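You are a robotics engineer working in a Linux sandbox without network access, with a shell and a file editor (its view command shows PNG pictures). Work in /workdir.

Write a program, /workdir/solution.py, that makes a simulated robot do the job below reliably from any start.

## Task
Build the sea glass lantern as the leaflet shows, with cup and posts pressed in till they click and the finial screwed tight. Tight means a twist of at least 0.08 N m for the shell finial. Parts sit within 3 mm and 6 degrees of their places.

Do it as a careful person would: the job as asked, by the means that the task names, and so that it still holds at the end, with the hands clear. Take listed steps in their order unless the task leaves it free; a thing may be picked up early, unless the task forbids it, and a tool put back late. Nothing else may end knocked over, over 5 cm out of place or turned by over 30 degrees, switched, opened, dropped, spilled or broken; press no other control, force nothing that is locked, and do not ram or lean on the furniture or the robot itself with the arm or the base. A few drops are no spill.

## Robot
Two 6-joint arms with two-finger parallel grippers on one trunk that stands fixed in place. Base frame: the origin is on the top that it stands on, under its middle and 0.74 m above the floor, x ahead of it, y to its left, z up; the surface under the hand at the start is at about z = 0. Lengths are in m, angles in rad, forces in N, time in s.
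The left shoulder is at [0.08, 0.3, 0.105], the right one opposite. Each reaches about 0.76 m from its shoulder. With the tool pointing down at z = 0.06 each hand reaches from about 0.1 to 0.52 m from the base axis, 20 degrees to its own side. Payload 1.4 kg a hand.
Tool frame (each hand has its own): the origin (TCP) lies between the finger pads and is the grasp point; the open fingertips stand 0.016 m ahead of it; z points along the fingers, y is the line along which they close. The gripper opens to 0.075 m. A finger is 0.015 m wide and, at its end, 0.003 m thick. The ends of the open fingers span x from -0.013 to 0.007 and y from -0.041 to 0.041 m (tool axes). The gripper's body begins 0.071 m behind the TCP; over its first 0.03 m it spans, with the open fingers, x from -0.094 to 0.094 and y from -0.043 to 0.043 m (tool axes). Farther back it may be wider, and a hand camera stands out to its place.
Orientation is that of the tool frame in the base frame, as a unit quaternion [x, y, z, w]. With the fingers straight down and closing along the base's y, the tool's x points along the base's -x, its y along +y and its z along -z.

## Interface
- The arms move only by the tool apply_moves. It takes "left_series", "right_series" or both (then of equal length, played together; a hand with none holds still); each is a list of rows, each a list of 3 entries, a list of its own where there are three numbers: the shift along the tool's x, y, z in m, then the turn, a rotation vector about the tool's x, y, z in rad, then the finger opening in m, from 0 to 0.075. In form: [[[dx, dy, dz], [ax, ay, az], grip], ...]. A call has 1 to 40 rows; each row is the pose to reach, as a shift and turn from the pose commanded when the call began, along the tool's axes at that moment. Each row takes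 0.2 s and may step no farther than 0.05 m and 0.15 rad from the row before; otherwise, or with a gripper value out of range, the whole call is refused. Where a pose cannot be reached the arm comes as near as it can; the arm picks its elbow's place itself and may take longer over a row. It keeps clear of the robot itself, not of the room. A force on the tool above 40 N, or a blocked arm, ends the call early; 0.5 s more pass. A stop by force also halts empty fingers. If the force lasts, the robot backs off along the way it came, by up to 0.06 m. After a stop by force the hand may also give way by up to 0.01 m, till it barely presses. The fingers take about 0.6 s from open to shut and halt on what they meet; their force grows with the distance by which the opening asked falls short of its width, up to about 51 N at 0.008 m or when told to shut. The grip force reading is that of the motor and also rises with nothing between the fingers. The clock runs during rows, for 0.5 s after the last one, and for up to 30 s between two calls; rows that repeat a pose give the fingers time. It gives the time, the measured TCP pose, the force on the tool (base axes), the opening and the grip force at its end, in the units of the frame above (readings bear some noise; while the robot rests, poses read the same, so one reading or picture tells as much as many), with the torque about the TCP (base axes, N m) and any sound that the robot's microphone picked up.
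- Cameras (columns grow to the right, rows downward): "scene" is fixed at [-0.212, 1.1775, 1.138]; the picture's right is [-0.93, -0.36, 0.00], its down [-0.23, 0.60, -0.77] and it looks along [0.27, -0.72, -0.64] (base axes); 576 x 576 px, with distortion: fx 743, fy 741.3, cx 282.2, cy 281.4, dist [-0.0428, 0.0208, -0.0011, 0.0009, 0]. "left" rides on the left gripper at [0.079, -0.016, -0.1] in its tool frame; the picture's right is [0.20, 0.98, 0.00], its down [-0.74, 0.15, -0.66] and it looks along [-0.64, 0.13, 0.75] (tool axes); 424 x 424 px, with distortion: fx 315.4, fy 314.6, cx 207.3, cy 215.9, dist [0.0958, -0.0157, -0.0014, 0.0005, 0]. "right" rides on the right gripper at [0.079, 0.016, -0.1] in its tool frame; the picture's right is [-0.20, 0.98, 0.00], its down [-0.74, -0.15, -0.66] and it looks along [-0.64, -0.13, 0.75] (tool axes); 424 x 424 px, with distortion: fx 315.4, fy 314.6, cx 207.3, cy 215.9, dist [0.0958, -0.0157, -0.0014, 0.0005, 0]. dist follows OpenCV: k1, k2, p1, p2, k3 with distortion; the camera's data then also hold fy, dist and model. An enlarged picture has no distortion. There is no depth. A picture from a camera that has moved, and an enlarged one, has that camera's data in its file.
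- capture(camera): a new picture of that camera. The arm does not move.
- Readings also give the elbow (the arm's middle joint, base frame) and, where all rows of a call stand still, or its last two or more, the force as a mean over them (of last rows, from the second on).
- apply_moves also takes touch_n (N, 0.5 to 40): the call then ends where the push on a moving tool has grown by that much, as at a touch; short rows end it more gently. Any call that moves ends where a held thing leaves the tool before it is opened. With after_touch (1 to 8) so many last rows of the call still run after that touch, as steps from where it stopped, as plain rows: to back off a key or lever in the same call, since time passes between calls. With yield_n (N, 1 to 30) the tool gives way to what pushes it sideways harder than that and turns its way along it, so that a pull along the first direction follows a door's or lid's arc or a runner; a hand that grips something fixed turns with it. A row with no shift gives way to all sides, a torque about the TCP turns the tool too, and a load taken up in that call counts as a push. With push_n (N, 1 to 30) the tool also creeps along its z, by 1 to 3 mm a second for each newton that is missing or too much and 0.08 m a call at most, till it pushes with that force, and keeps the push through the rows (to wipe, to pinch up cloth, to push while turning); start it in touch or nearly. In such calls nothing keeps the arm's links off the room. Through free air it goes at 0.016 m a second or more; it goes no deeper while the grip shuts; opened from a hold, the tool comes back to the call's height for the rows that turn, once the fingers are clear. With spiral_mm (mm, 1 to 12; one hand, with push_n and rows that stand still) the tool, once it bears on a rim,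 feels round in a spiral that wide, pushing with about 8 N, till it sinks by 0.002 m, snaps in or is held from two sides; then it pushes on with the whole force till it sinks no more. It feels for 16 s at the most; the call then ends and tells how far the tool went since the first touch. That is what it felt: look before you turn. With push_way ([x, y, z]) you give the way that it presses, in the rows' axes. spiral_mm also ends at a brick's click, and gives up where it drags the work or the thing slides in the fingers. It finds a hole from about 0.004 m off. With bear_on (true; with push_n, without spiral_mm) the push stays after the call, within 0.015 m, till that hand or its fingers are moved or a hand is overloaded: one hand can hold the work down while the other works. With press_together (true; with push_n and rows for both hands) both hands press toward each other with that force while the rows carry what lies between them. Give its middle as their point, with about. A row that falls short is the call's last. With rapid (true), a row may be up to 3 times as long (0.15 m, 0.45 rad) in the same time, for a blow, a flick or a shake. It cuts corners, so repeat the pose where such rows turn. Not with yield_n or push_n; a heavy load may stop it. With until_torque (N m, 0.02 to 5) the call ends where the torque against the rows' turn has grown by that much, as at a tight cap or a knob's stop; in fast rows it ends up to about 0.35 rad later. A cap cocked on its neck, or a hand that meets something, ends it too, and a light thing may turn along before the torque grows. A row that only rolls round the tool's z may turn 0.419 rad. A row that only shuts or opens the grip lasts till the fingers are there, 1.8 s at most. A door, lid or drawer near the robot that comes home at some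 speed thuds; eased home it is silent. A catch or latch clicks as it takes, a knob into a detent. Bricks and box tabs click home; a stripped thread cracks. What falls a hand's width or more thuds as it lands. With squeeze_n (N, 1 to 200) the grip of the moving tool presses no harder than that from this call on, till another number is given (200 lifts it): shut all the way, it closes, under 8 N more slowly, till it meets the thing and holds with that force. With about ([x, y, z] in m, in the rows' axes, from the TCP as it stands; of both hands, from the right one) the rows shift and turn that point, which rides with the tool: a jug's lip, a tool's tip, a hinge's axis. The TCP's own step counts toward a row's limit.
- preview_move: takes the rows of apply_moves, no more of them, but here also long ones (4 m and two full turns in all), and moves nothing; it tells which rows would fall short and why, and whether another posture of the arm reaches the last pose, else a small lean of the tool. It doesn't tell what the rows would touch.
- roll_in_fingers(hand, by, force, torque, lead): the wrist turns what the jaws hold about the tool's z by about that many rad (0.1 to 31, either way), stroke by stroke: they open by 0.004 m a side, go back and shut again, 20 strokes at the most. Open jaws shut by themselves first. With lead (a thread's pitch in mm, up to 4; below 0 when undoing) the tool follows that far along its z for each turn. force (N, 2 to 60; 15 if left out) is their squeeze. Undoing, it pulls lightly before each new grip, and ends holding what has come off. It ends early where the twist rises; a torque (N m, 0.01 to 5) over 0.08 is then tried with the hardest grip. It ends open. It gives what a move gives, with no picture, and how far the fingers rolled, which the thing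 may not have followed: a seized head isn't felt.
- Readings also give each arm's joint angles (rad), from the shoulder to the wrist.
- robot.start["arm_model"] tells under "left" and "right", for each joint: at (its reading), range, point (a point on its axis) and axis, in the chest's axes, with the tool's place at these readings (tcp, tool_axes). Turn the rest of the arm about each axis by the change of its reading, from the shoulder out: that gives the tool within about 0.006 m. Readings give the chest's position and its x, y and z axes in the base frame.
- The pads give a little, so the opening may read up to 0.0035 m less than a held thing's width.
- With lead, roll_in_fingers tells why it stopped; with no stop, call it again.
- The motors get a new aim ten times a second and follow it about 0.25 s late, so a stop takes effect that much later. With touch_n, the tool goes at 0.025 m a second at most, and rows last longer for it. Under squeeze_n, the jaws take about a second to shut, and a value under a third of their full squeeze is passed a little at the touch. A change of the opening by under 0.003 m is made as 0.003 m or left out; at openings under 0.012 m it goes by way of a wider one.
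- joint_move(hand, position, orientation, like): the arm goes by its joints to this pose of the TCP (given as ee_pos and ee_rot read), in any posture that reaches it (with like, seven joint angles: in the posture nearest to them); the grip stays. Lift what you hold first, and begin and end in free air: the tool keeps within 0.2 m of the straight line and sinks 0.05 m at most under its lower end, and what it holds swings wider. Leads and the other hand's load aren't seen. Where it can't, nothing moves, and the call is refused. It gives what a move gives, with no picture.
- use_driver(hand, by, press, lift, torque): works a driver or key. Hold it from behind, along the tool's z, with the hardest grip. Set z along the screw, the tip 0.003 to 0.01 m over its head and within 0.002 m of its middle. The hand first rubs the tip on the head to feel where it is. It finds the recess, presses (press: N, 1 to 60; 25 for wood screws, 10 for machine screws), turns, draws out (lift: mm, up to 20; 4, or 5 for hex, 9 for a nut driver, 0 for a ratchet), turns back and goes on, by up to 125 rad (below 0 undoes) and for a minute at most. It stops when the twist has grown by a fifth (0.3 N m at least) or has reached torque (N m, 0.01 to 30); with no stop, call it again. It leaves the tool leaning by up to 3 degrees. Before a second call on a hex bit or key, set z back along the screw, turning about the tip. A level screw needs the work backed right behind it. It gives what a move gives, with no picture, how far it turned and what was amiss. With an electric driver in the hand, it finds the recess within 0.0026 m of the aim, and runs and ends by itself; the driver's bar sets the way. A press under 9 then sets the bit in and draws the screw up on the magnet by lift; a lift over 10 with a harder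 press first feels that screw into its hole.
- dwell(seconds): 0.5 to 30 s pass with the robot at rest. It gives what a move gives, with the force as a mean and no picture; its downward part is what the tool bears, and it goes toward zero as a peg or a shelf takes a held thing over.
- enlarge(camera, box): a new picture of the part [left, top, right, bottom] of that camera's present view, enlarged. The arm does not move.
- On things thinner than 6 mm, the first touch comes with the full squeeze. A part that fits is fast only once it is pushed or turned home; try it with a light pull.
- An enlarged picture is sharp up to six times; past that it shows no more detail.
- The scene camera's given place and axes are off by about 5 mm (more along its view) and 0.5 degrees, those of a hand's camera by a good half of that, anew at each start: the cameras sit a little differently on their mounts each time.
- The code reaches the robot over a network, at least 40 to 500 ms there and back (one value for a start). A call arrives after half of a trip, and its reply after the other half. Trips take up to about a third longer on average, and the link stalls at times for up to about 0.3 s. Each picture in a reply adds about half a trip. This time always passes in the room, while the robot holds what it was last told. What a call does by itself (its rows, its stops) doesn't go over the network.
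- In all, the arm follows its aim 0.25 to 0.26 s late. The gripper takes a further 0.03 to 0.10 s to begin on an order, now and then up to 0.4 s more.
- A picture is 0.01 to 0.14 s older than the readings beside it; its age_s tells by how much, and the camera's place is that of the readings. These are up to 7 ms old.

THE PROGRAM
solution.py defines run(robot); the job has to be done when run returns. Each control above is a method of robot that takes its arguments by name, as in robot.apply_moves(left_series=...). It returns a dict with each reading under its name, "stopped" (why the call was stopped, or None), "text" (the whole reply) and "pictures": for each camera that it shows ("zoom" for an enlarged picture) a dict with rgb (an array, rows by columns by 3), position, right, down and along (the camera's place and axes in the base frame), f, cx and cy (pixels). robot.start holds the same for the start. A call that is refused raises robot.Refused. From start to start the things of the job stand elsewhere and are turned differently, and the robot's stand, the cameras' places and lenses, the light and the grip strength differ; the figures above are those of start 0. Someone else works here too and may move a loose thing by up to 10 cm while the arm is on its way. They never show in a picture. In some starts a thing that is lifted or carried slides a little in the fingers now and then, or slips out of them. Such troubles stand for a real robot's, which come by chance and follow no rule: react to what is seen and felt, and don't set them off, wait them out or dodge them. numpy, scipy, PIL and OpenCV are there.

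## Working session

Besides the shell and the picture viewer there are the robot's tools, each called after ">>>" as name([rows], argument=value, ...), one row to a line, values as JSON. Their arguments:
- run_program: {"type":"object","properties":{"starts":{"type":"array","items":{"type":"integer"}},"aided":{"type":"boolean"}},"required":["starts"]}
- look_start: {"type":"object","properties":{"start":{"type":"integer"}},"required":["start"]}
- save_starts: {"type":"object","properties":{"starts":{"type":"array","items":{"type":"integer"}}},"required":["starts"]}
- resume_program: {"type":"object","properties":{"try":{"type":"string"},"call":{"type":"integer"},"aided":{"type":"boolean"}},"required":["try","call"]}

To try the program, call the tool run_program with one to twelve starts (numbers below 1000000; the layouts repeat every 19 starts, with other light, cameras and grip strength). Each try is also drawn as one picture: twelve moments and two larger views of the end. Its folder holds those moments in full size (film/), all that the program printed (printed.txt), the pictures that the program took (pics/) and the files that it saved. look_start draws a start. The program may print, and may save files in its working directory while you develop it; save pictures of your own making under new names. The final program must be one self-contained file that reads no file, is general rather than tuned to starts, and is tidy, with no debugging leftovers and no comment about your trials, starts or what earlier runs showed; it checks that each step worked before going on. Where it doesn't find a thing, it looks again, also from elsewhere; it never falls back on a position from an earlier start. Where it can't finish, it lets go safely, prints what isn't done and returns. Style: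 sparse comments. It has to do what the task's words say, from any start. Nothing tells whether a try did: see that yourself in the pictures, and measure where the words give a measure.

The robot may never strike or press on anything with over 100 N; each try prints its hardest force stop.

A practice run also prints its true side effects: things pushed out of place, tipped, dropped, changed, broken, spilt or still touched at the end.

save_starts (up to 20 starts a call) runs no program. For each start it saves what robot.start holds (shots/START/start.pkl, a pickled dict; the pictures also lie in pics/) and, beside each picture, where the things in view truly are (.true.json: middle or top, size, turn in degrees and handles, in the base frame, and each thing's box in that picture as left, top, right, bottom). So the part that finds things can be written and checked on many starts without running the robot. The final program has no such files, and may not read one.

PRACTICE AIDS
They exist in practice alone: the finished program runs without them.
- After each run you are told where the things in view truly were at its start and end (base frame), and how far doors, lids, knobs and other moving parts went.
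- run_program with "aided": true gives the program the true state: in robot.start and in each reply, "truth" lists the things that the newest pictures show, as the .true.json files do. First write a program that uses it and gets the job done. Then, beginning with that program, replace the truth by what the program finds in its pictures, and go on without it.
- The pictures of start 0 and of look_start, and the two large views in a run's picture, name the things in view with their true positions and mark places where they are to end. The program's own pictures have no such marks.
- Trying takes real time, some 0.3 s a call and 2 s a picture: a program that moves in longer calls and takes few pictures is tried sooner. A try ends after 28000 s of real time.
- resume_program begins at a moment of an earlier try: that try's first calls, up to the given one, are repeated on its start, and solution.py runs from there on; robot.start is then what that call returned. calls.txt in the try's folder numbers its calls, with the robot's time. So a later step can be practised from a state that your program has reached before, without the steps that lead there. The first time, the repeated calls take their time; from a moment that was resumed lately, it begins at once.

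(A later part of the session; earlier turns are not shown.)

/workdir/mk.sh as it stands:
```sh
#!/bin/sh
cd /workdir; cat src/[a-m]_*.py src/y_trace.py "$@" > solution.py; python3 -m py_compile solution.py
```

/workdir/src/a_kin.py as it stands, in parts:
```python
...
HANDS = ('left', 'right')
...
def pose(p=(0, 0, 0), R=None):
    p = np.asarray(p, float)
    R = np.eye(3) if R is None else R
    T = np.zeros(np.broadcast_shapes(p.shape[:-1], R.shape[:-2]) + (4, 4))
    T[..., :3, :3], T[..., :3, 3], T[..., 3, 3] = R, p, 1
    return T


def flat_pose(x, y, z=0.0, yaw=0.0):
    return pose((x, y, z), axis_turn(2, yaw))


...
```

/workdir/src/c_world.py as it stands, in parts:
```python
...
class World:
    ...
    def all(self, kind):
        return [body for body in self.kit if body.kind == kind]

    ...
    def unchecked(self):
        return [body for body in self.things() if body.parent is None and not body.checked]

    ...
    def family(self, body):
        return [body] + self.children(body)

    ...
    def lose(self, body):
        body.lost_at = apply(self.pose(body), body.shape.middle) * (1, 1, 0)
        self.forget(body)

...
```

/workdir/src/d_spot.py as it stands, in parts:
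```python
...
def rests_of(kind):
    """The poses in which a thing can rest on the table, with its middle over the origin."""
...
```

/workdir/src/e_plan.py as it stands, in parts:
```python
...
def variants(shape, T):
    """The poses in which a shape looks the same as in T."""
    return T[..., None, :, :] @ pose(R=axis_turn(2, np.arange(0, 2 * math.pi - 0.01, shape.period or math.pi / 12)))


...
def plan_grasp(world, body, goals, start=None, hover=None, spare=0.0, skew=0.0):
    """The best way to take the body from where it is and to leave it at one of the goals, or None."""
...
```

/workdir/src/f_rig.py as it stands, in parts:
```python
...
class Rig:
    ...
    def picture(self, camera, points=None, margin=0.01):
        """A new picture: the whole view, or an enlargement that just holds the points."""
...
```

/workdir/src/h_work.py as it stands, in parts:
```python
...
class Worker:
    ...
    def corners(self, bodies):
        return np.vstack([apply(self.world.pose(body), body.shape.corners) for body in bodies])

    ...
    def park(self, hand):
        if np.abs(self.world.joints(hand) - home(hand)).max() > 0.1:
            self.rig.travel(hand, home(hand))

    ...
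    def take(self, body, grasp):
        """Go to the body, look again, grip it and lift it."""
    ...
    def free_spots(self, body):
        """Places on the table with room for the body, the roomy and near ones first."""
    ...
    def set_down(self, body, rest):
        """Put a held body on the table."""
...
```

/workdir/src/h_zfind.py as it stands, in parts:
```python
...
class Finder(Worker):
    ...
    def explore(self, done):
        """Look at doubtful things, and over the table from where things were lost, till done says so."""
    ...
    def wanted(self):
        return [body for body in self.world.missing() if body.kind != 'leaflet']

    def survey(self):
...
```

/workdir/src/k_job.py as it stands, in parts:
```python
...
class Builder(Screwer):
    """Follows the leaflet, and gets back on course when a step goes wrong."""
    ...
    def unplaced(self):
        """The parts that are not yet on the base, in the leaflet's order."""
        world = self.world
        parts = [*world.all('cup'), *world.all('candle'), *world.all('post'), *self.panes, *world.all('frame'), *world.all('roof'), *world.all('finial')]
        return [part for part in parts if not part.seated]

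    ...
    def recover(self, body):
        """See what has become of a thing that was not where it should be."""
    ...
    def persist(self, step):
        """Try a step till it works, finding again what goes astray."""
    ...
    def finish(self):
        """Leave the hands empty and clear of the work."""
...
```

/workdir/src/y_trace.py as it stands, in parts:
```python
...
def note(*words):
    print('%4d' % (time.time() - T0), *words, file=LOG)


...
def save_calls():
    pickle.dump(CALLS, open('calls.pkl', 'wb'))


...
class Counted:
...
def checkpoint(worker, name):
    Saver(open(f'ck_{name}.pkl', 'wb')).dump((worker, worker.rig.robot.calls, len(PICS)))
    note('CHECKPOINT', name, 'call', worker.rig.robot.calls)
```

```bash
cd /workdir && cat src/i_build.py src/j_screw.py
```

```text
# ---------------------------------------------------------------- putting parts in their places

# For each kind, the part that bears it and its places on that part.
SEATS = {'cup': ('base', flat_pose(0, 0, BASE_TOP)[None]), 'candle': ('cup', flat_pose(0, 0, CUP_FLOOR)[None]),
         'post': ('base', pose(square(PITCH, SOCKET_FLOOR))),
         'pane': ('base', np.array([flat_pose(0, 0, 0, k * math.pi / 2) @ flat_pose(0, PITCH, BASE_TOP) for k in (0, 2, 1, 3)])),
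         'frame': ('base', flat_pose(0, 0, SOCKET_FLOOR + POST_SHOULDER)[None]), 'roof': ('frame', flat_pose(0, 0, 0.004)[None]),
         'finial': ('roof', flat_pose(0, 0, ROOF_TOP)[None])}
Seat = collections.namedtuple('Seat', 'host local')
CLICKING = ('cup', 'post')


def seat_play(body):
    """How far a part may stray from its seat when the fingers open."""
    return spread(0.0003, 0.0015, 0.3, 0.3) if body.kind == 'pane' else spread(0.001, 0.002, 1.5, 2)


def seats_on_base(kind):
    host, seats = SEATS[kind]
    return seats if host == 'base' else seats_on_base(host)[0] @ seats


class Fitter(Finder):
    """Puts parts on the base."""

    @property
    def base(self):
        return self.world.all('base')[0]

    @property
    def panes(self):
        """The two blue panes, then the two green ones."""
        return sorted(self.world.all('pane'), key=lambda pane: -pane.blueness)

    def stands(self):
        """Poses for the base from which the arms reach all seats, the best first."""
        world, now = self.world, self.world.pose(self.base)
        steps = [(0.0, 0.0)] + [r * p[:2] for r in (0.022, 0.045, 0.07, 0.1) for p in circle(1, 0, 12)]
        stands, costs = [now], [-0.25]
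        for step, slack in itertools.product(steps, (-0.15, 0, 0.15)):
            x, y = now[:2, 3] + step
            by = wrap(math.atan2(y - FOOT['right'][1], x - FOOT['right'][0]) + math.pi / 4 + slack - yaw_of(now), math.pi / 2)
            stands.append(flat_pose(x, y, 0, yaw_of(now) + by))
            costs.append(0.3 * abs(by) + 4 * np.linalg.norm(step))
        stands, costs = np.array(stands), np.array(costs)
        for kind in ('post', 'pane', 'frame', 'roof'):
            some = self.known(kind)[::3]
            for body in some:
                goals = variants(body.shape, stands[:, None] @ seats_on_base(kind))
                costs += ease(world, kind, world.pose(body), goals).max(1) / len(some)
        rest = [body for body in world.things() if body not in world.family(self.base) and body.parent is None]
        around = np.vstack([apply(world.pose(body), body.shape.skin) for body in rest] + [POLE[:1, :3] + circle(0.065, 0)]
                           + [FOOT[hand] + rectangle(x, 0.04, 0) for hand in HANDS for x in (0.03, 0.05)]) * (1, 1, 0) + 0.012 * UP
        for k in np.flatnonzero(np.isfinite(costs))[1:]:
            gaps = self.base.shape.distance(apply(inverse(line(now, stands[k], 8)), around)).min(1)
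            costs[k] += np.inf if gaps[1:].min() < min(0.008, gaps[0]) else 20 * max(0.035 - gaps[-1], 0)
        return [stands[k] for k in np.argsort(costs) if np.isfinite(costs[k])]

    def serves(self, stand):
        """Whether the panes, which are the hardest to place, can reach all their seats on a base that stands there."""
        return all(plan_grasp(self.world, pane, variants(pane.shape, stand @ seat), spare=0.008)
                   for seat in SEATS['pane'][1] for pane in self.known('pane')[::3])

    def place_base(self):
        """Slide and turn the base till all its seats are in good reach."""
        world, rig, base = self.world, self.rig, self.base
        for _ in range(4):
            now = world.pose(base)
            for stand in filter(self.serves, self.stands()[:40]):
                if np.allclose(stand, now):
                    return
                grasp = plan_grasp(world, base, stand[None], hover=0.0)
                if grasp:
                    break
            else:
                raise Failed('there is no place for the base from which its seats are in reach')
            note('base from', now[:2, 3] * 1000, 'by', difference(stand, now) * 1000)  # DEBUG
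            self.take(base, grasp)
            hand, grip, arm = grasp.hand, inverse(world.local(base)), world.arm(grasp.hand)
            way = arm.solve(line(world.pose(base), shifted(stand, world.pose(base)[2, 3] * UP), 12)[1:] @ grip)
            self.make_way(hand, way[::2])
            rig.follow(hand, way, 0.25)
            for _ in range(3):
                lag = np.clip(arm.solve(stand @ grip) - world.joints(hand), -0.06, 0.06)
                rig.send(hand, np.linspace(rig.aim[hand], rig.aim[hand] + lag, 5)[1:])
            rig.relax(hand)
            T = world.pose(base)
            self.release(base, None, flat_pose(*T[:2, 3], 0, yaw_of(T)), spread(0.006, 0.0002, 0.1, 5))
            if not self.look(hand, world.family(base))[0]:
                raise Astray(base)
            note('base missed by', difference(world.pose(base), stand) * 1000)  # DEBUG

    def place(self, seat):
        return self.world.pose(seat.host) @ seat.local

    def offset(self, body, seat):
        return difference(self.world.pose(body), self.place(seat))

    def over(self, body, seat, rise):
        """The tool pose that holds the body that far above its seat."""
        return shifted(self.place(seat), rise * UP) @ inverse(self.world.local(body))

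    def meeting(self, body, seat):
        """Points on the foot of a held body, and where they are to enter."""
        foot = body.shape.corners[body.shape.corners[:, 2] < 0.012]
        mouth = shifted(self.place(seat), HANDLING[body.kind].entry * UP)
        return np.vstack([apply(self.world.pose(body), foot), apply(mouth, foot)])

    def sight_in(self, body, seat, margin=0.025, last_try=False):
        """Look at a held body together with its seat, with every camera that has them in view."""
        world, hand, points = self.world, body.parent, self.meeting(body, seat)
        verdicts = []
        for camera in (hand, 'scene', other(hand)):
            if camera == hand or self.in_view(camera, points, [body, seat.host]).mean() > 0.5:
                verdicts.append(self.look(camera, world.family(self.base), [body], points=points, margin=margin if camera == hand else 0.03))
                note('   sight', camera, verdicts[-1], self.offset(body, seat) * 1000, '+-%.2f' % (1000 * world.doubt_between(body, seat.host, points.mean(0))[0]))  # DEBUG
        for thing, seen in zip((self.base, body), zip(*verdicts)):
            if False in seen and True not in seen:
                if last_try:
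                    raise Astray(thing)
                self.call_observer(body, seat)
                return self.sight_in(body, seat, 0.1, True)

    def call_observer(self, body, seat):
        """Bring the other hand's camera to where it looks across the direction that is most in doubt."""
        world, hand, points = self.world, body.parent, self.meeting(body, seat)
        middle = points.mean(0)
        doubtful = world.doubt_between(body, seat.host, middle)[1]
        tools = [self.over(body, seat, 0), backed_off(self.over(body, seat, 0)), world.pose(hand)]

        def cost(q, eyes):
            return 2 * (unit(eyes - middle) @ doubtful) ** 2 + 3 * np.linalg.norm(eyes - middle, axis=1)

        self.watch(other(hand), points, cost, (0.16, 0.4), (15, 55), self.swept(hand, world.arm(hand).solve(np.array(tools))), [body, seat.host])

    def aim_at(self, body, seat, scatter):
        """Bring a held body just above the mouth of its seat, off by a chance amount. Gives that amount."""
        rig, hand, entry = self.rig, body.parent, HANDLING[body.kind].entry
        stray = np.r_[self.random.normal(0, scatter, 2), 0]
        rig.slide(hand, self.over(body, seat, entry + 0.007), 0.2)
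        rig.creep(hand, shifted(self.over(body, seat, entry + 0.004), stray))
        self.sight_in(body, seat)
        rig.nudge(hand, shifted(self.over(body, seat, entry + 0.002), stray), self.world.local(body)[:3, 3])
        note('   aimed', self.offset(body, seat) * 1000)  # DEBUG
        return stray

    def enter(self, body, seat):
        """Lower a held body from above its seat till it has slipped in."""
        world, rig, hand, entry = self.world, self.rig, body.parent, HANDLING[body.kind].entry
        depth = 0.022 if body.kind == 'pane' else entry
        self.sight_in(body, seat, 0.1)
        for attempt in range(7):
            if attempt in (1, 4) or (attempt == 0 and world.doubt_between(body, seat.host, self.place(seat)[:3, 3])[0] > 0.002):
                self.call_observer(body, seat)
            stray = self.aim_at(body, seat, 0.0003 * max(attempt - 1, 0))
            for rise in np.linspace(entry - 0.002, entry - depth, int(depth / 0.006) + 2):
                rig.creep(hand, shifted(self.over(body, seat, rise), stray))
                note('   down to %.1f' % (rise * 1000), self.offset(body, seat) * 1000, rig.reply[hand + '_force'])  # DEBUG
                if self.offset(body, seat)[2] > rise + 0.005:
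                    break
            if self.offset(body, seat)[2] < entry - 0.55 * depth:
                return
            rig.slide(hand, self.over(body, seat, entry + 0.01), 0.2)
            world.doubt(body, SLIDING, np.eye(4))
        raise Failed(f'the {body} would not go into its place')

    def press(self, body):
        """Press a held body home, a little harder each time. True if it clicked."""
        rig, hand = self.rig, body.parent
        rest, force = rig.aim[hand], 0
        for more in (10, 17, 24, 31, 37):
            if rig.clicked:
                break
            if rig.lean(hand, rest, self.world.pose(body)[:3, 3], force, more):
                return rig.clicked
            force = more
            note('   press', force, rig.reply[hand + '_force'], rig.clicked)  # DEBUG
        rig.lean(hand, rest, self.world.pose(body)[:3, 3], force, 0)
        return rig.clicked

    def free_seats(self, body):
        """The places on its host that are still open to a part. Panes of one colour go opposite each other."""
        world, (host, places) = self.world, SEATS[body.kind]
        if body.kind == 'pane':
            places = places[:2] if body in self.panes[:2] else places[2:]
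        taken = [world.local(part)[:3, 3] for part in world.children(self.base) if part.kind == body.kind and part.seated]
        places = [place for place in places if all(np.linalg.norm(place[:3, 3] - spot) > 0.02 for spot in taken)]
        return variants(body.shape, np.array(places)).reshape(-1, 4, 4)

    def fetch(self, body):
        """Take a part and hold it above one of its places. Gives that seat."""
        world, host = self.world, self.known(SEATS[body.kind][0])[0]
        options = self.free_seats(body)
        grasp = plan_grasp(world, body, world.pose(host) @ options)
        if not grasp:
            self.relay(body, world.pose(host) @ options)
            grasp = plan_grasp(world, body, world.pose(host) @ options)
        if not grasp:
            raise Failed(f'no arm can take the {body} to its place')
        hand, seat = grasp.hand, Seat(host, options[grasp.goal])
        if body.parent not in HANDS:
            self.take(body, grasp)
        hover = world.arm(hand).solve(self.over(body, seat, HANDLING[body.kind].entry + HOVER))
        note('   hover', hover, 'tilt %.0f' % (tilt_of(world.arm(hand).forward(hover) @ pose(R=DOWN)) / DEGREE))  # DEBUG
        self.go(hand, hover)
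        world.doubt(body, SLIDING, np.eye(4))
        return seat

    def lower(self, body, seat):
        """Take a part that has entered its seat all the way down."""
        rig, hand = self.rig, body.parent
        if body.kind == 'pane':
            for rise in np.linspace(self.offset(body, seat)[2], 0, 5)[1:]:
                rig.slide(hand, self.over(body, seat, rise), 0.2)
                note('   down to %.1f' % (rise * 1000), self.offset(body, seat) * 1000, rig.reply[hand + '_force'])  # DEBUG
                if self.offset(body, seat)[2] > rise + 0.008:
                    if self.offset(body, seat)[2] > PANE_HEIGHT / 2:
                        raise Failed('the pane stuck in its grooves')
                    # It is the grip that makes it bind: let go, it slides the rest of the way.
                    return rig.relax(hand)
        rig.creep(hand, self.over(body, seat, -0.002))
        if body.kind in CLICKING and not self.press(body):
            raise Failed(f'the {body} did not click')

    def sits(self, body):
        """Whether a part that was put on the base is within bounds of a seat."""
        goals = variants(body.shape, seats_on_base(body.kind)).reshape(-1, 4, 4)
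        misses = np.array([difference(self.world.local(body), goal) for goal in goals])
        limits = np.array([0.003, 0.003, 0.0035, 0.09, 0.09, 0.09 if body.shape.period else np.inf])
        misses[:, 2] = np.maximum(misses[:, 2], 0)
        return (np.abs(misses) < limits).all(1).any()

    def seat(self, body):
        """Fetch a part, put it in its place and see that it is there."""
        world, rig, base = self.world, self.rig, self.base
        seat = self.fetch(body)
        hand = body.parent
        rig.clicked = False
        try:
            self.enter(body, seat)
            self.lower(body, seat)
        except Failed:
            if rig.holds(hand, body):
                self.lift(hand, max(HANDLING[body.kind].entry + HOVER - self.offset(body, seat)[2], 0))
            raise
        note('   seated', self.offset(body, seat) * 1000, rig.reply[hand + '_force'])  # DEBUG
        self.release(body, base, inverse(world.pose(base)) @ self.place(seat), seat_play(body))
        body.seated = True
        seen = [self.look(camera, world.family(base), [body], points=self.corners([body]), margin=0.025)[1] for camera in (hand, 'scene')]
        note('   verify', self.offset(body, seat) * 1000)  # DEBUG
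        trace_truth(self, body)  # DEBUG
        if True not in seen or not self.sits(body):
            raise Astray(body)


# ---------------------------------------------------------------- screwing the finial on

THREAD_START = 0.0062
THREAD_PITCH = 0.001
STROKE_GRASP = pinch(0, math.pi / 4, (0, 0, 0.017)) @ flat_pose(0, 0, -0.008)
STROKE_OPENING = 0.048
# Twice the twist that is asked for, since it is only reckoned from the motors.
TIGHT = 2 * 0.08


class Screwer(Fitter):
    """Turns the finial in strokes about the stud, since the hand cannot point straight down at that height."""

    def circling(self, hand, seat, tool, turns, rise):
        return self.world.arm(hand).reach(shifted(self.place(seat), rise * UP) @ pose(R=axis_turn(2, turns)) @ tool)

    def longest_stroke(self, hand, finial, seat, tool, rise):
        """The longest clockwise run of turns about the stud that the arm can follow."""
        turns = np.arange(540, -180, -4) * DEGREE
        q, room = self.circling(hand, seat, tool, turns, rise)
        free = room > 0.03
        if free.any():
            free[free] = Room(self.world, hand, STROKE_OPENING, [finial], ()).clearance(q[free]) > 0.002
        runs = [turns[list(run)] for good, run in itertools.groupby(range(len(turns)), free.__getitem__) if good]
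        return max(runs, key=len, default=())

    def start_thread(self, finial):
        """Set the finial on the stud, turn it till the thread has it, and let go."""
        world, rig = self.world, self.rig
        seat = self.fetch(finial)
        hand = finial.parent
        for attempt in range(5):
            turns = self.longest_stroke(hand, finial, seat, inverse(world.local(finial)), THREAD_START)
            if len(turns) < 6:
                raise Failed('the arm has no room to turn the finial')
            seat, turns = Seat(seat.host, seat.local @ flat_pose(0, 0, 0, turns[0])), turns - turns[0]
            self.go(hand, world.arm(hand).solve(self.over(finial, seat, 0.022)),
                    self.circling(hand, seat, inverse(world.local(finial)), turns[::4], 0.0)[0])
            self.sight_in(finial, seat, 0.05)
            if attempt == 1:
                self.call_observer(finial, seat)
            self.aim_at(finial, seat, 0.0003 * attempt)
            for rise in (0.007, 0.003):
                rig.creep(hand, self.over(finial, seat, rise))
            tool = inverse(world.local(finial))
            if self.on_stud(finial, seat) or self.lifts_roof(finial, seat):
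                self.make_way(hand, self.circling(hand, seat, tool, turns[::4], 0.0)[0])
                rig.follow(hand, self.circling(hand, seat, tool, turns, 0.0025)[0], 0.7)
                turned = Seat(seat.host, seat.local @ flat_pose(0, 0, 0, turns[-1]))
                if self.on_stud(finial, turned) or self.lifts_roof(finial, turned):
                    rig.creep(hand, self.over(finial, turned, THREAD_START))
                    world.put(finial, inverse(world.pose(self.base)) @ shifted(self.place(turned), THREAD_START * UP),
                              spread(0.0005, 0.001, 1, 0), self.base)
                    finial.seated = True
                    rig.set_grip(hand, STROKE_OPENING)
                    rig.follow(hand, self.circling(hand, seat, tool, turns[:len(turns) // 2:-1], THREAD_START)[0])
                    return self.withdraw(hand, STROKE_OPENING)
                rig.follow(hand, self.circling(hand, seat, tool, turns[::-1], THREAD_START)[0], 0.7)
            self.lift(hand, 0.018)
        raise Failed('the finial would not go onto its stud')

    def on_stud(self, finial, seat):
        self.world.doubt(finial, SLIDING, np.eye(4))
        with contextlib.suppress(Astray):
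            self.sight_in(finial, seat)
            offset = self.offset(finial, seat)
            return offset[2] < THREAD_START + 0.001 and np.linalg.norm(offset[:2]) < 0.002 and np.linalg.norm(offset[3:5]) < 5 * DEGREE
        return False

    def lifts_roof(self, finial, seat):
        """Raise the finial by less than the roof's depth in the frame. If the thread has it, the roof comes along and is set back."""
        world, hand, roof = self.world, finial.parent, seat.host
        lowered, local = self.over(finial, seat, 0.003), world.local(roof)
        self.rig.creep(hand, self.over(finial, seat, THREAD_START + 0.0055))
        world.doubt(roof, spread(0.001, 0.005, 2, 1))
        with contextlib.suppress(Astray):
            self.sight_in(finial, seat)
        caught = self.offset(finial, seat)[2] < THREAD_START + 0.0025
        note('   lifts roof', caught, self.offset(finial, seat) * 1000)  # DEBUG
        if caught:
            self.rig.creep(hand, lowered)
        world.put(roof, local, seat_play(roof), roof.parent)
        return caught

    def height(self, hand, finial, seat):
        """How far the finial is seen to stand above the roof."""
        self.world.doubt(finial, spread(0.0005, 0.001, 0.5, 0))
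        if not any(self.look(camera, self.world.family(self.base), points=self.corners([finial]), margin=0.02)[0] for camera in (hand, 'scene')):
            self.withdraw(hand, STROKE_OPENING)
            raise Astray(finial)
        note('   height', self.offset(finial, seat) * 1000)  # DEBUG
        return self.offset(finial, seat)[2]

    def stroke(self, hand, finial, seat, turns, rise, squeeze, **options):
        """Grip (unless squeeze is 0), turn through the turns and open. Gives the twist at the end, and whether the turn was stopped early."""
        world, rig = self.world, self.rig
        before = wrap(yaw_of(inverse(self.place(seat)) @ world.pose(hand) @ inverse(STROKE_GRASP)) - turns[0])
        rig.follow(hand, self.circling(hand, seat, STROKE_GRASP, turns[0] + np.linspace(before, 0, 30), rise)[0])
        if squeeze and not 0.023 < rig.set_grip(hand, 0.0, squeeze_n=squeeze) < 0.031:
            self.withdraw(hand, STROKE_OPENING)
            raise Astray(finial)
        cut = rig.follow(hand, self.circling(hand, seat, STROKE_GRASP, turns, rise - 0.0015)[0], **options)
        lever = world.pose(hand)[:3, 3] - self.place(seat)[:3, 3]
        twist = (rig.reply[hand + '_ft_torque'] + np.cross(lever, rig.reply[hand + '_force']))[2]
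        note('   stroke', squeeze, 'twist %.2f' % twist, rig.reply[hand + '_ft_torque'], rig.reply[hand + '_force'], rig.reply[hand + '_grasp_force'], cut and cut[:80])  # DEBUG
        rig.set_grip(hand, STROKE_OPENING)
        return twist, bool(cut)

    def screw(self, finial):
        """Screw the finial down, then tighten it with a grip that is just firm enough."""
        world, seat = self.world, Seat(self.known('roof')[0], SEATS['finial'][1][0])
        strokes = {hand: self.longest_stroke(hand, finial, seat, STROKE_GRASP, 0.0) for hand in HANDS}
        hand, turns = max(strokes.items(), key=lambda item: len(item[1]))
        if len(turns) < 6:
            raise Failed('no arm has room to turn the finial')
        middle, rise, squeeze = turns[len(turns) // 2 - 2:][:4], max(self.offset(finial, seat)[2], 0), 17
        tool = shifted(self.place(seat), rise * UP) @ flat_pose(0, 0, 0, middle[0]) @ STROKE_GRASP
        note('screw', hand, 'stroke %.0f' % (np.ptp(turns) / DEGREE))  # DEBUG
        self.rig.grip[hand] = STROKE_OPENING
        self.go(hand, world.arm(hand).solve(backed_off(tool, 0.05)), self.circling(hand, seat, STROKE_GRASP, turns[::4], 0.0)[0])
        rise = max(self.height(hand, finial, seat), 0)
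        self.rig.slide(hand, shifted(self.place(seat), rise * UP) @ flat_pose(0, 0, 0, middle[0]) @ STROKE_GRASP)
        for count in range(int(10 * 2 * math.pi / np.ptp(turns))):
            twist, stopped = self.stroke(hand, finial, seat, turns, rise, 13, until_torque=0.12)
            if stopped or twist > 0.12 or count % 3 == 2:
                rise = max(self.height(hand, finial, seat), 0)
            if rise < 0.0013 and (stopped or twist > 0.12):
                idle, *twists = [self.stroke(hand, finial, seat, middle, rise, grip)[0] for grip in (0, squeeze, squeeze)]
                if min(twists) - max(idle, 0) > TIGHT:
                    return self.withdraw(hand, STROKE_OPENING)
                squeeze = min(squeeze + 3, 26)
        self.withdraw(hand, STROKE_OPENING)
        raise Failed('the finial did not come tight')
```

```bash
cd /workdir && cat src/k_job.py src/y_trace.py; cat t_tr.sh
```

```text
# ---------------------------------------------------------------- the job

TRIES = 6


class Builder(Screwer):
    """Follows the leaflet, and gets back on course when a step goes wrong."""

    def __init__(self, robot):
        super().__init__(robot)
        self.base_placed, self.tight = False, False

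    def unplaced(self):
        """The parts that are not yet on the base, in the leaflet's order."""
        world = self.world
        parts = [*world.all('cup'), *world.all('candle'), *world.all('post'), *self.panes, *world.all('frame'), *world.all('roof'), *world.all('finial')]
        return [part for part in parts if not part.seated]

    def let_go(self, body):
        """Lower a held body onto a free part of the table till it rests, and open the fingers."""
        world, rig, hand = self.world, self.rig, body.parent
        T, middle, room = world.pose(hand), apply(world.pose(body), body.shape.middle), Room(world, hand)
        lowest, height = min(self.corners([body])[:, 2].min(), apply(T, (0, 0, 0.02))[2]), room.floor + 0.025
        tools = np.array([flat_pose(*spot[:2], 0, yaw) @ flat_pose(*-middle[:2], height - lowest) @ T
                          for spot in self.free_spots(body) for yaw in (0, 0.5, -0.5, 1, -1)]).reshape(-1, 4, 4)
        q, reach = world.arm(hand).reach(tools)
        for posture, tool in zip(q[reach > 0.05], tools[reach > 0.05]):
            if body.kind != 'base' and room.clearance(posture)[0] > 0.01:
                with contextlib.suppress(NoWay):
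                    self.go(hand, posture)
                    for depth in np.arange(0.01, height + 0.02, 0.01):
                        self.slide_in_reach(hand, shifted(tool, -depth * UP), 0.2)
                        if world.pose(hand)[2, 3] > tool[2, 3] - depth + 0.005:
                            break
                    rig.relax(hand)
                    break
        world.lose(body)
        self.withdraw(hand, HANDLING[body.kind].opening)

    def inspect(self, body, host):
        """See from two places whether a body is on its host as believed."""
        world, verdicts, eyes = self.world, [], []
        points = self.corners([body])
        middle = points.mean(0)

        def cost(q, places):
            return 3 * np.linalg.norm(places - middle, axis=1) + sum(2 * (unit(places - middle) @ unit(eye - middle)) for eye in eyes)

        for hand in sorted(HANDS, key=lambda hand: np.linalg.norm(FOOT[hand] - middle)) * 2:
            if len(verdicts) < 2 and self.watch(hand, points, cost, (0.22, 0.4), (30, 80), but=[body]):
                eyes.append(world.pose(world.cameras[hand])[:3, 3])
                picture = self.rig.picture(hand, points, 0.05)
                if self.see(picture, [member for member in world.family(host) if member is not body]) is False:
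                    verdicts.append((False, False))
                else:
                    verdicts.append((True, observe(world, picture, [body], 0.7, 40)))
                sketch(world, picture, text=str(verdicts[-1]))  # DEBUG
        note('   inspect', body, verdicts)  # DEBUG
        if verdicts and not any(host_seen for host_seen, _ in verdicts):
            world.lose(host)
            return True
        return any(seen for _, seen in verdicts)

    def berths(self, body):
        """Free seats and rack slots that a part could have dropped into, each with what bears it."""
        world = self.world
        places = [(self.base, place) for place in seats_on_base(body.kind)] if body.kind in SEATS and body in self.unplaced()[:1] else []
        places += [(world.all(rack)[0], place) for rack, (kind, slots) in RACKS.items() if kind == body.kind for place in slots]
        return [(host, place) for host, place in places if host.anchor is not None and
                all(np.linalg.norm(world.local(part)[:3, 3] - place[:3, 3]) > 0.01 for part in world.children(host) if part is not body)]

    def recover(self, body):
        """See what has become of a thing that was not where it should be."""
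        world, holder = self.world, body.parent
        note('RECOVER', body, holder, world.pose(body)[:3, 3])  # DEBUG
        if holder in HANDS and self.rig.holds(holder, body):
            self.let_go(body)
        elif holder in HANDS:
            world.lose(body)
            self.withdraw(holder, HANDLING[body.kind].opening)
            for host, place in self.berths(body):
                if body.anchor is None and np.linalg.norm((world.pose(host) @ place)[:2, 3] - body.lost_at[:2]) < 0.02:
                    world.put(body, place, 2 * seat_play(body), host)
                    if not self.inspect(body, host):
                        world.forget(body)
                    elif host is self.base:
                        body.seated = body.kind not in CLICKING and self.sits(body)
        elif holder is None:
            world.lose(body)
        else:
            world.doubt(body, 2 * seat_play(body))
            if not self.inspect(body, holder):
                world.lose(body)
            elif body.seated and body.kind != 'finial':
                body.seated = self.sits(body)

    def persist(self, step):
        """Try a step till it works, finding again what goes astray."""
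        world, lost = self.world, None
        for tries_left in range(TRIES, -1, -1):
            try:
                if lost:
                    self.recover(lost)
                if self.wanted():
                    self.base_placed &= self.base.anchor is not None
                    self.explore(lambda: not self.wanted() + world.unchecked())
                return step()
            except (Failed, self.rig.robot.Refused) as trouble:
                note('TROUBLE', trouble)  # DEBUG
                checkpoint(self, 'trouble%d' % self.rig.robot.calls)  # DEBUG
                lost = getattr(trouble, 'body', None)
                if not tries_left or isinstance(trouble, NotFound):
                    raise

    def next_step(self):
        world, part = self.world, (self.unplaced() or [None])[0]
        if not self.base_placed and not any(post.seated for post in world.all('post')):
            if part.parent in HANDS:
                self.relay(part, world.pose(self.known(SEATS[part.kind][0])[0]) @ self.free_seats(part))
            self.place_base()
            self.base_placed = True
        if part is None:
            self.screw(world.all('finial')[0])
            self.tight = True
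        elif part.kind == 'finial':
            self.start_thread(part)
        else:
            self.seat(part)

    def build(self):
        self.survey()
        checkpoint(self, 'survey')  # DEBUG
        while not self.tight:
            self.persist(self.next_step)
            checkpoint(self, 'left%d' % len(self.unplaced()))  # DEBUG

    def finish(self):
        """Leave the hands empty and clear of the work."""
        for hand in HANDS:
            with contextlib.suppress(Failed, self.rig.robot.Refused):
                for body in self.world.children(hand):
                    self.let_go(body)
                self.park(hand)


def run(robot):
    robot = Counted(robot)  # DEBUG
    builder = Builder(robot)
    try:
        builder.build()
    except (Failed, robot.Refused) as trouble:
        left = [str(part) for part in builder.unplaced()] + ['tightening the finial']
        print(f'Stopped, as {trouble}. Not done: {", ".join(left)}.')
    builder.finish()
    if builder.base.anchor is not None:  # DEBUG
        builder.rig.picture('scene', builder.corners(builder.world.family(builder.base)), 0.03)  # DEBUG
    checkpoint(builder, 'end')  # DEBUG
    save_calls()  # DEBUG


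import pickle, time
LOG = open('log.txt', 'w', buffering=1)
PICS = []
T0 = time.time()
np.set_printoptions(precision=2, suppress=True, linewidth=200)


def note(*words):
    print('%4d' % (time.time() - T0), *words, file=LOG)


CALLS = []


def trace_call(rig, hand, cut, options):
    r = rig.reply
    CALLS.append(dict(hand=hand, aim=rig.aim[hand], q=rig.world.q[hand], F=r[hand + '_force'], M=r[hand + '_ft_torque'], gap=r[hand + '_finger_gap'],
                      text=r['text'], clock=r['clock'], truth=r.get('truth'), options=options))
    odd = [l for l in r['text'].split('\n') if l and not l.startswith(('left_', 'right_', 'clock', 'chest', 'truth', 'Moved', 'Done', 'left joints', 'right joints'))]
    if cut or any(w in r['text'] for w in ('click', 'thud', 'crack', 'sound', 'heard')):
        note('   call', len(CALLS), hand, 'CUT' if cut else '', cut, ' / '.join(odd)[:300])


def trace_picture(rig, picture, data):
    picture.number = len(PICS)
    PICS.append(None)


def sketch(world, picture, bodies=None, text=''):
    im = picture.rgb[..., ::-1].copy()
    bodies = world.things() if bodies is None else bodies
    for x in Sight(world, picture, bodies, 5).pixels if bodies else ():
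        cv2.circle(im, (int(round(x[0] * 16)), int(round(x[1] * 16))), 10, (0, 0, 255), -1, cv2.LINE_AA, 4)
    cv2.putText(im, '%d %s %s' % (picture.number, picture.camera[0], text), (3, 14), 0, 0.5, (0, 255, 255), 1)
    cv2.imwrite('s%03d.jpg' % picture.number, im, [cv2.IMWRITE_JPEG_QUALITY, 88])


def save_calls():
    pickle.dump(CALLS, open('calls.pkl', 'wb'))


KIND = {'lantern base': 'base', 'corner post': 'post', 'sea glass pane': 'pane', 'top frame': 'frame', 'lantern roof': 'roof', 'candle cup': 'cup',
        'votive candle': 'candle', 'shell finial': 'finial', 'post block': 'post block', 'pane block': 'pane block'}


class Counted:
    def __init__(self, robot):
        self.robot, self.start, self.Refused, self.calls, self.truth = robot, robot.start, robot.Refused, 0, None

    def __getattr__(self, name):
        def call(**kw):
            self.calls += 1
            r = getattr(self.robot, name)(**kw)
            self.truth = r.get('truth') or self.truth
            return r
        return call


def trace_truth(worker, body):
    truth = getattr(worker.rig.robot, 'truth', None)
    if truth:
        p = worker.world.pose(body)[:3, 3]
        t = min((t for t in truth if KIND.get(t['name']) == body.kind), key=lambda t: np.linalg.norm(t['centre'][:2] - p[:2]), default=None)
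        note('   truth', t and (t['centre'], t['foot_top_z'], t['yaw'], t['tilt']), 'mine', p * 1000)


class Saver(pickle.Pickler):
    def persistent_id(self, thing):
        if isinstance(thing, type) and globals().get(thing.__name__) is thing:
            return 'class', thing.__name__
        if isinstance(thing, Shape):
            return 'shape', next(k for k, s in SHAPES.items() if s is thing)
        if isinstance(thing, Counted):
            return 'robot', ''


def restore(path, robot):
    class Loader(pickle.Unpickler):
        def persistent_load(self, key):
            return {'class': globals(), 'shape': SHAPES, 'robot': {'': robot}}[key[0]][key[1]]
    worker, calls, pictures = Loader(open(path, 'rb')).load()
    if robot:
        robot.calls = calls
    return worker


def checkpoint(worker, name):
    Saver(open(f'ck_{name}.pkl', 'wb')).dump((worker, worker.rig.robot.calls, len(PICS)))
    note('CHECKPOINT', name, 'call', worker.rig.robot.calls)
#!/bin/sh
python3 /workdir/t_ent.py $1
for d in /workdir/runs/$1_start*; do grep -E "TROUBLE|RECOVER|CUT|thud|crack" $d/log.txt | grep -v "torque grew" | cut -c1-130 | head -${2:-12} | sed "s/^/${d##*start}: /"; done
```

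```bash
cd /workdir && cat > src/x_tumble.py <<'EOF'


def run(robot):
    robot = Counted(robot)
    k = Builder(robot); w = k.world
    rng = np.random.default_rng(int(abs(robot.start['right_ee_pos'][2]) * 1e5))
    try:
        k.survey()
        for kind, ways in (('cup', (1, 2)[:1 + (rng.random() < 0.6)]), ('candle', (1,))):
            b = w.all(kind)[0]
            hand = None
            for way in ways:
                g = None
                for spot in k.free_spots(b):
                    rests = np.array([flat_pose(*spot, yaw + rng.random()) @ rests_of(kind)[way] for yaw in np.arange(8) * math.pi / 4])
                    options = variants(b.shape, rests).reshape(-1, 4, 4)
                    g = plan_grasp(w, b, options)
                    if g:
                        break
                note('TUMBLE', kind, way, spot, bool(g))
                if not g:
                    break
                hand = g.hand
                try:
                    k.take(b, g)
                    k.set_down(b, options[g.goal])
                except Astray:
                    note('TUMBLE astray')
                    if b.parent in HANDS:
                        k.recover(b)
                    break
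            b.grasps = []
            if hand:
                k.park(hand)
            if b.anchor is not None:
                w.lose(b)
            k.explore(lambda: not k.wanted() + w.unchecked())
            note('FOUND', kind, w.pose(b)[:3, 3], w.pose(b)[:3, 2])
        checkpoint(k, 'tumbled')
        while len(k.unplaced()) > 11:
            k.persist(k.next_step)
    except (Failed, robot.Refused) as trouble:
        print('Stopped', trouble)
    k.finish()
    k.rig.picture('scene', k.corners(w.family(k.base)), 0.03)
    checkpoint(k, 'end')
    save_calls()
EOF
./mk.sh src/x_tumble.py && echo ok
```

```text
ok
```

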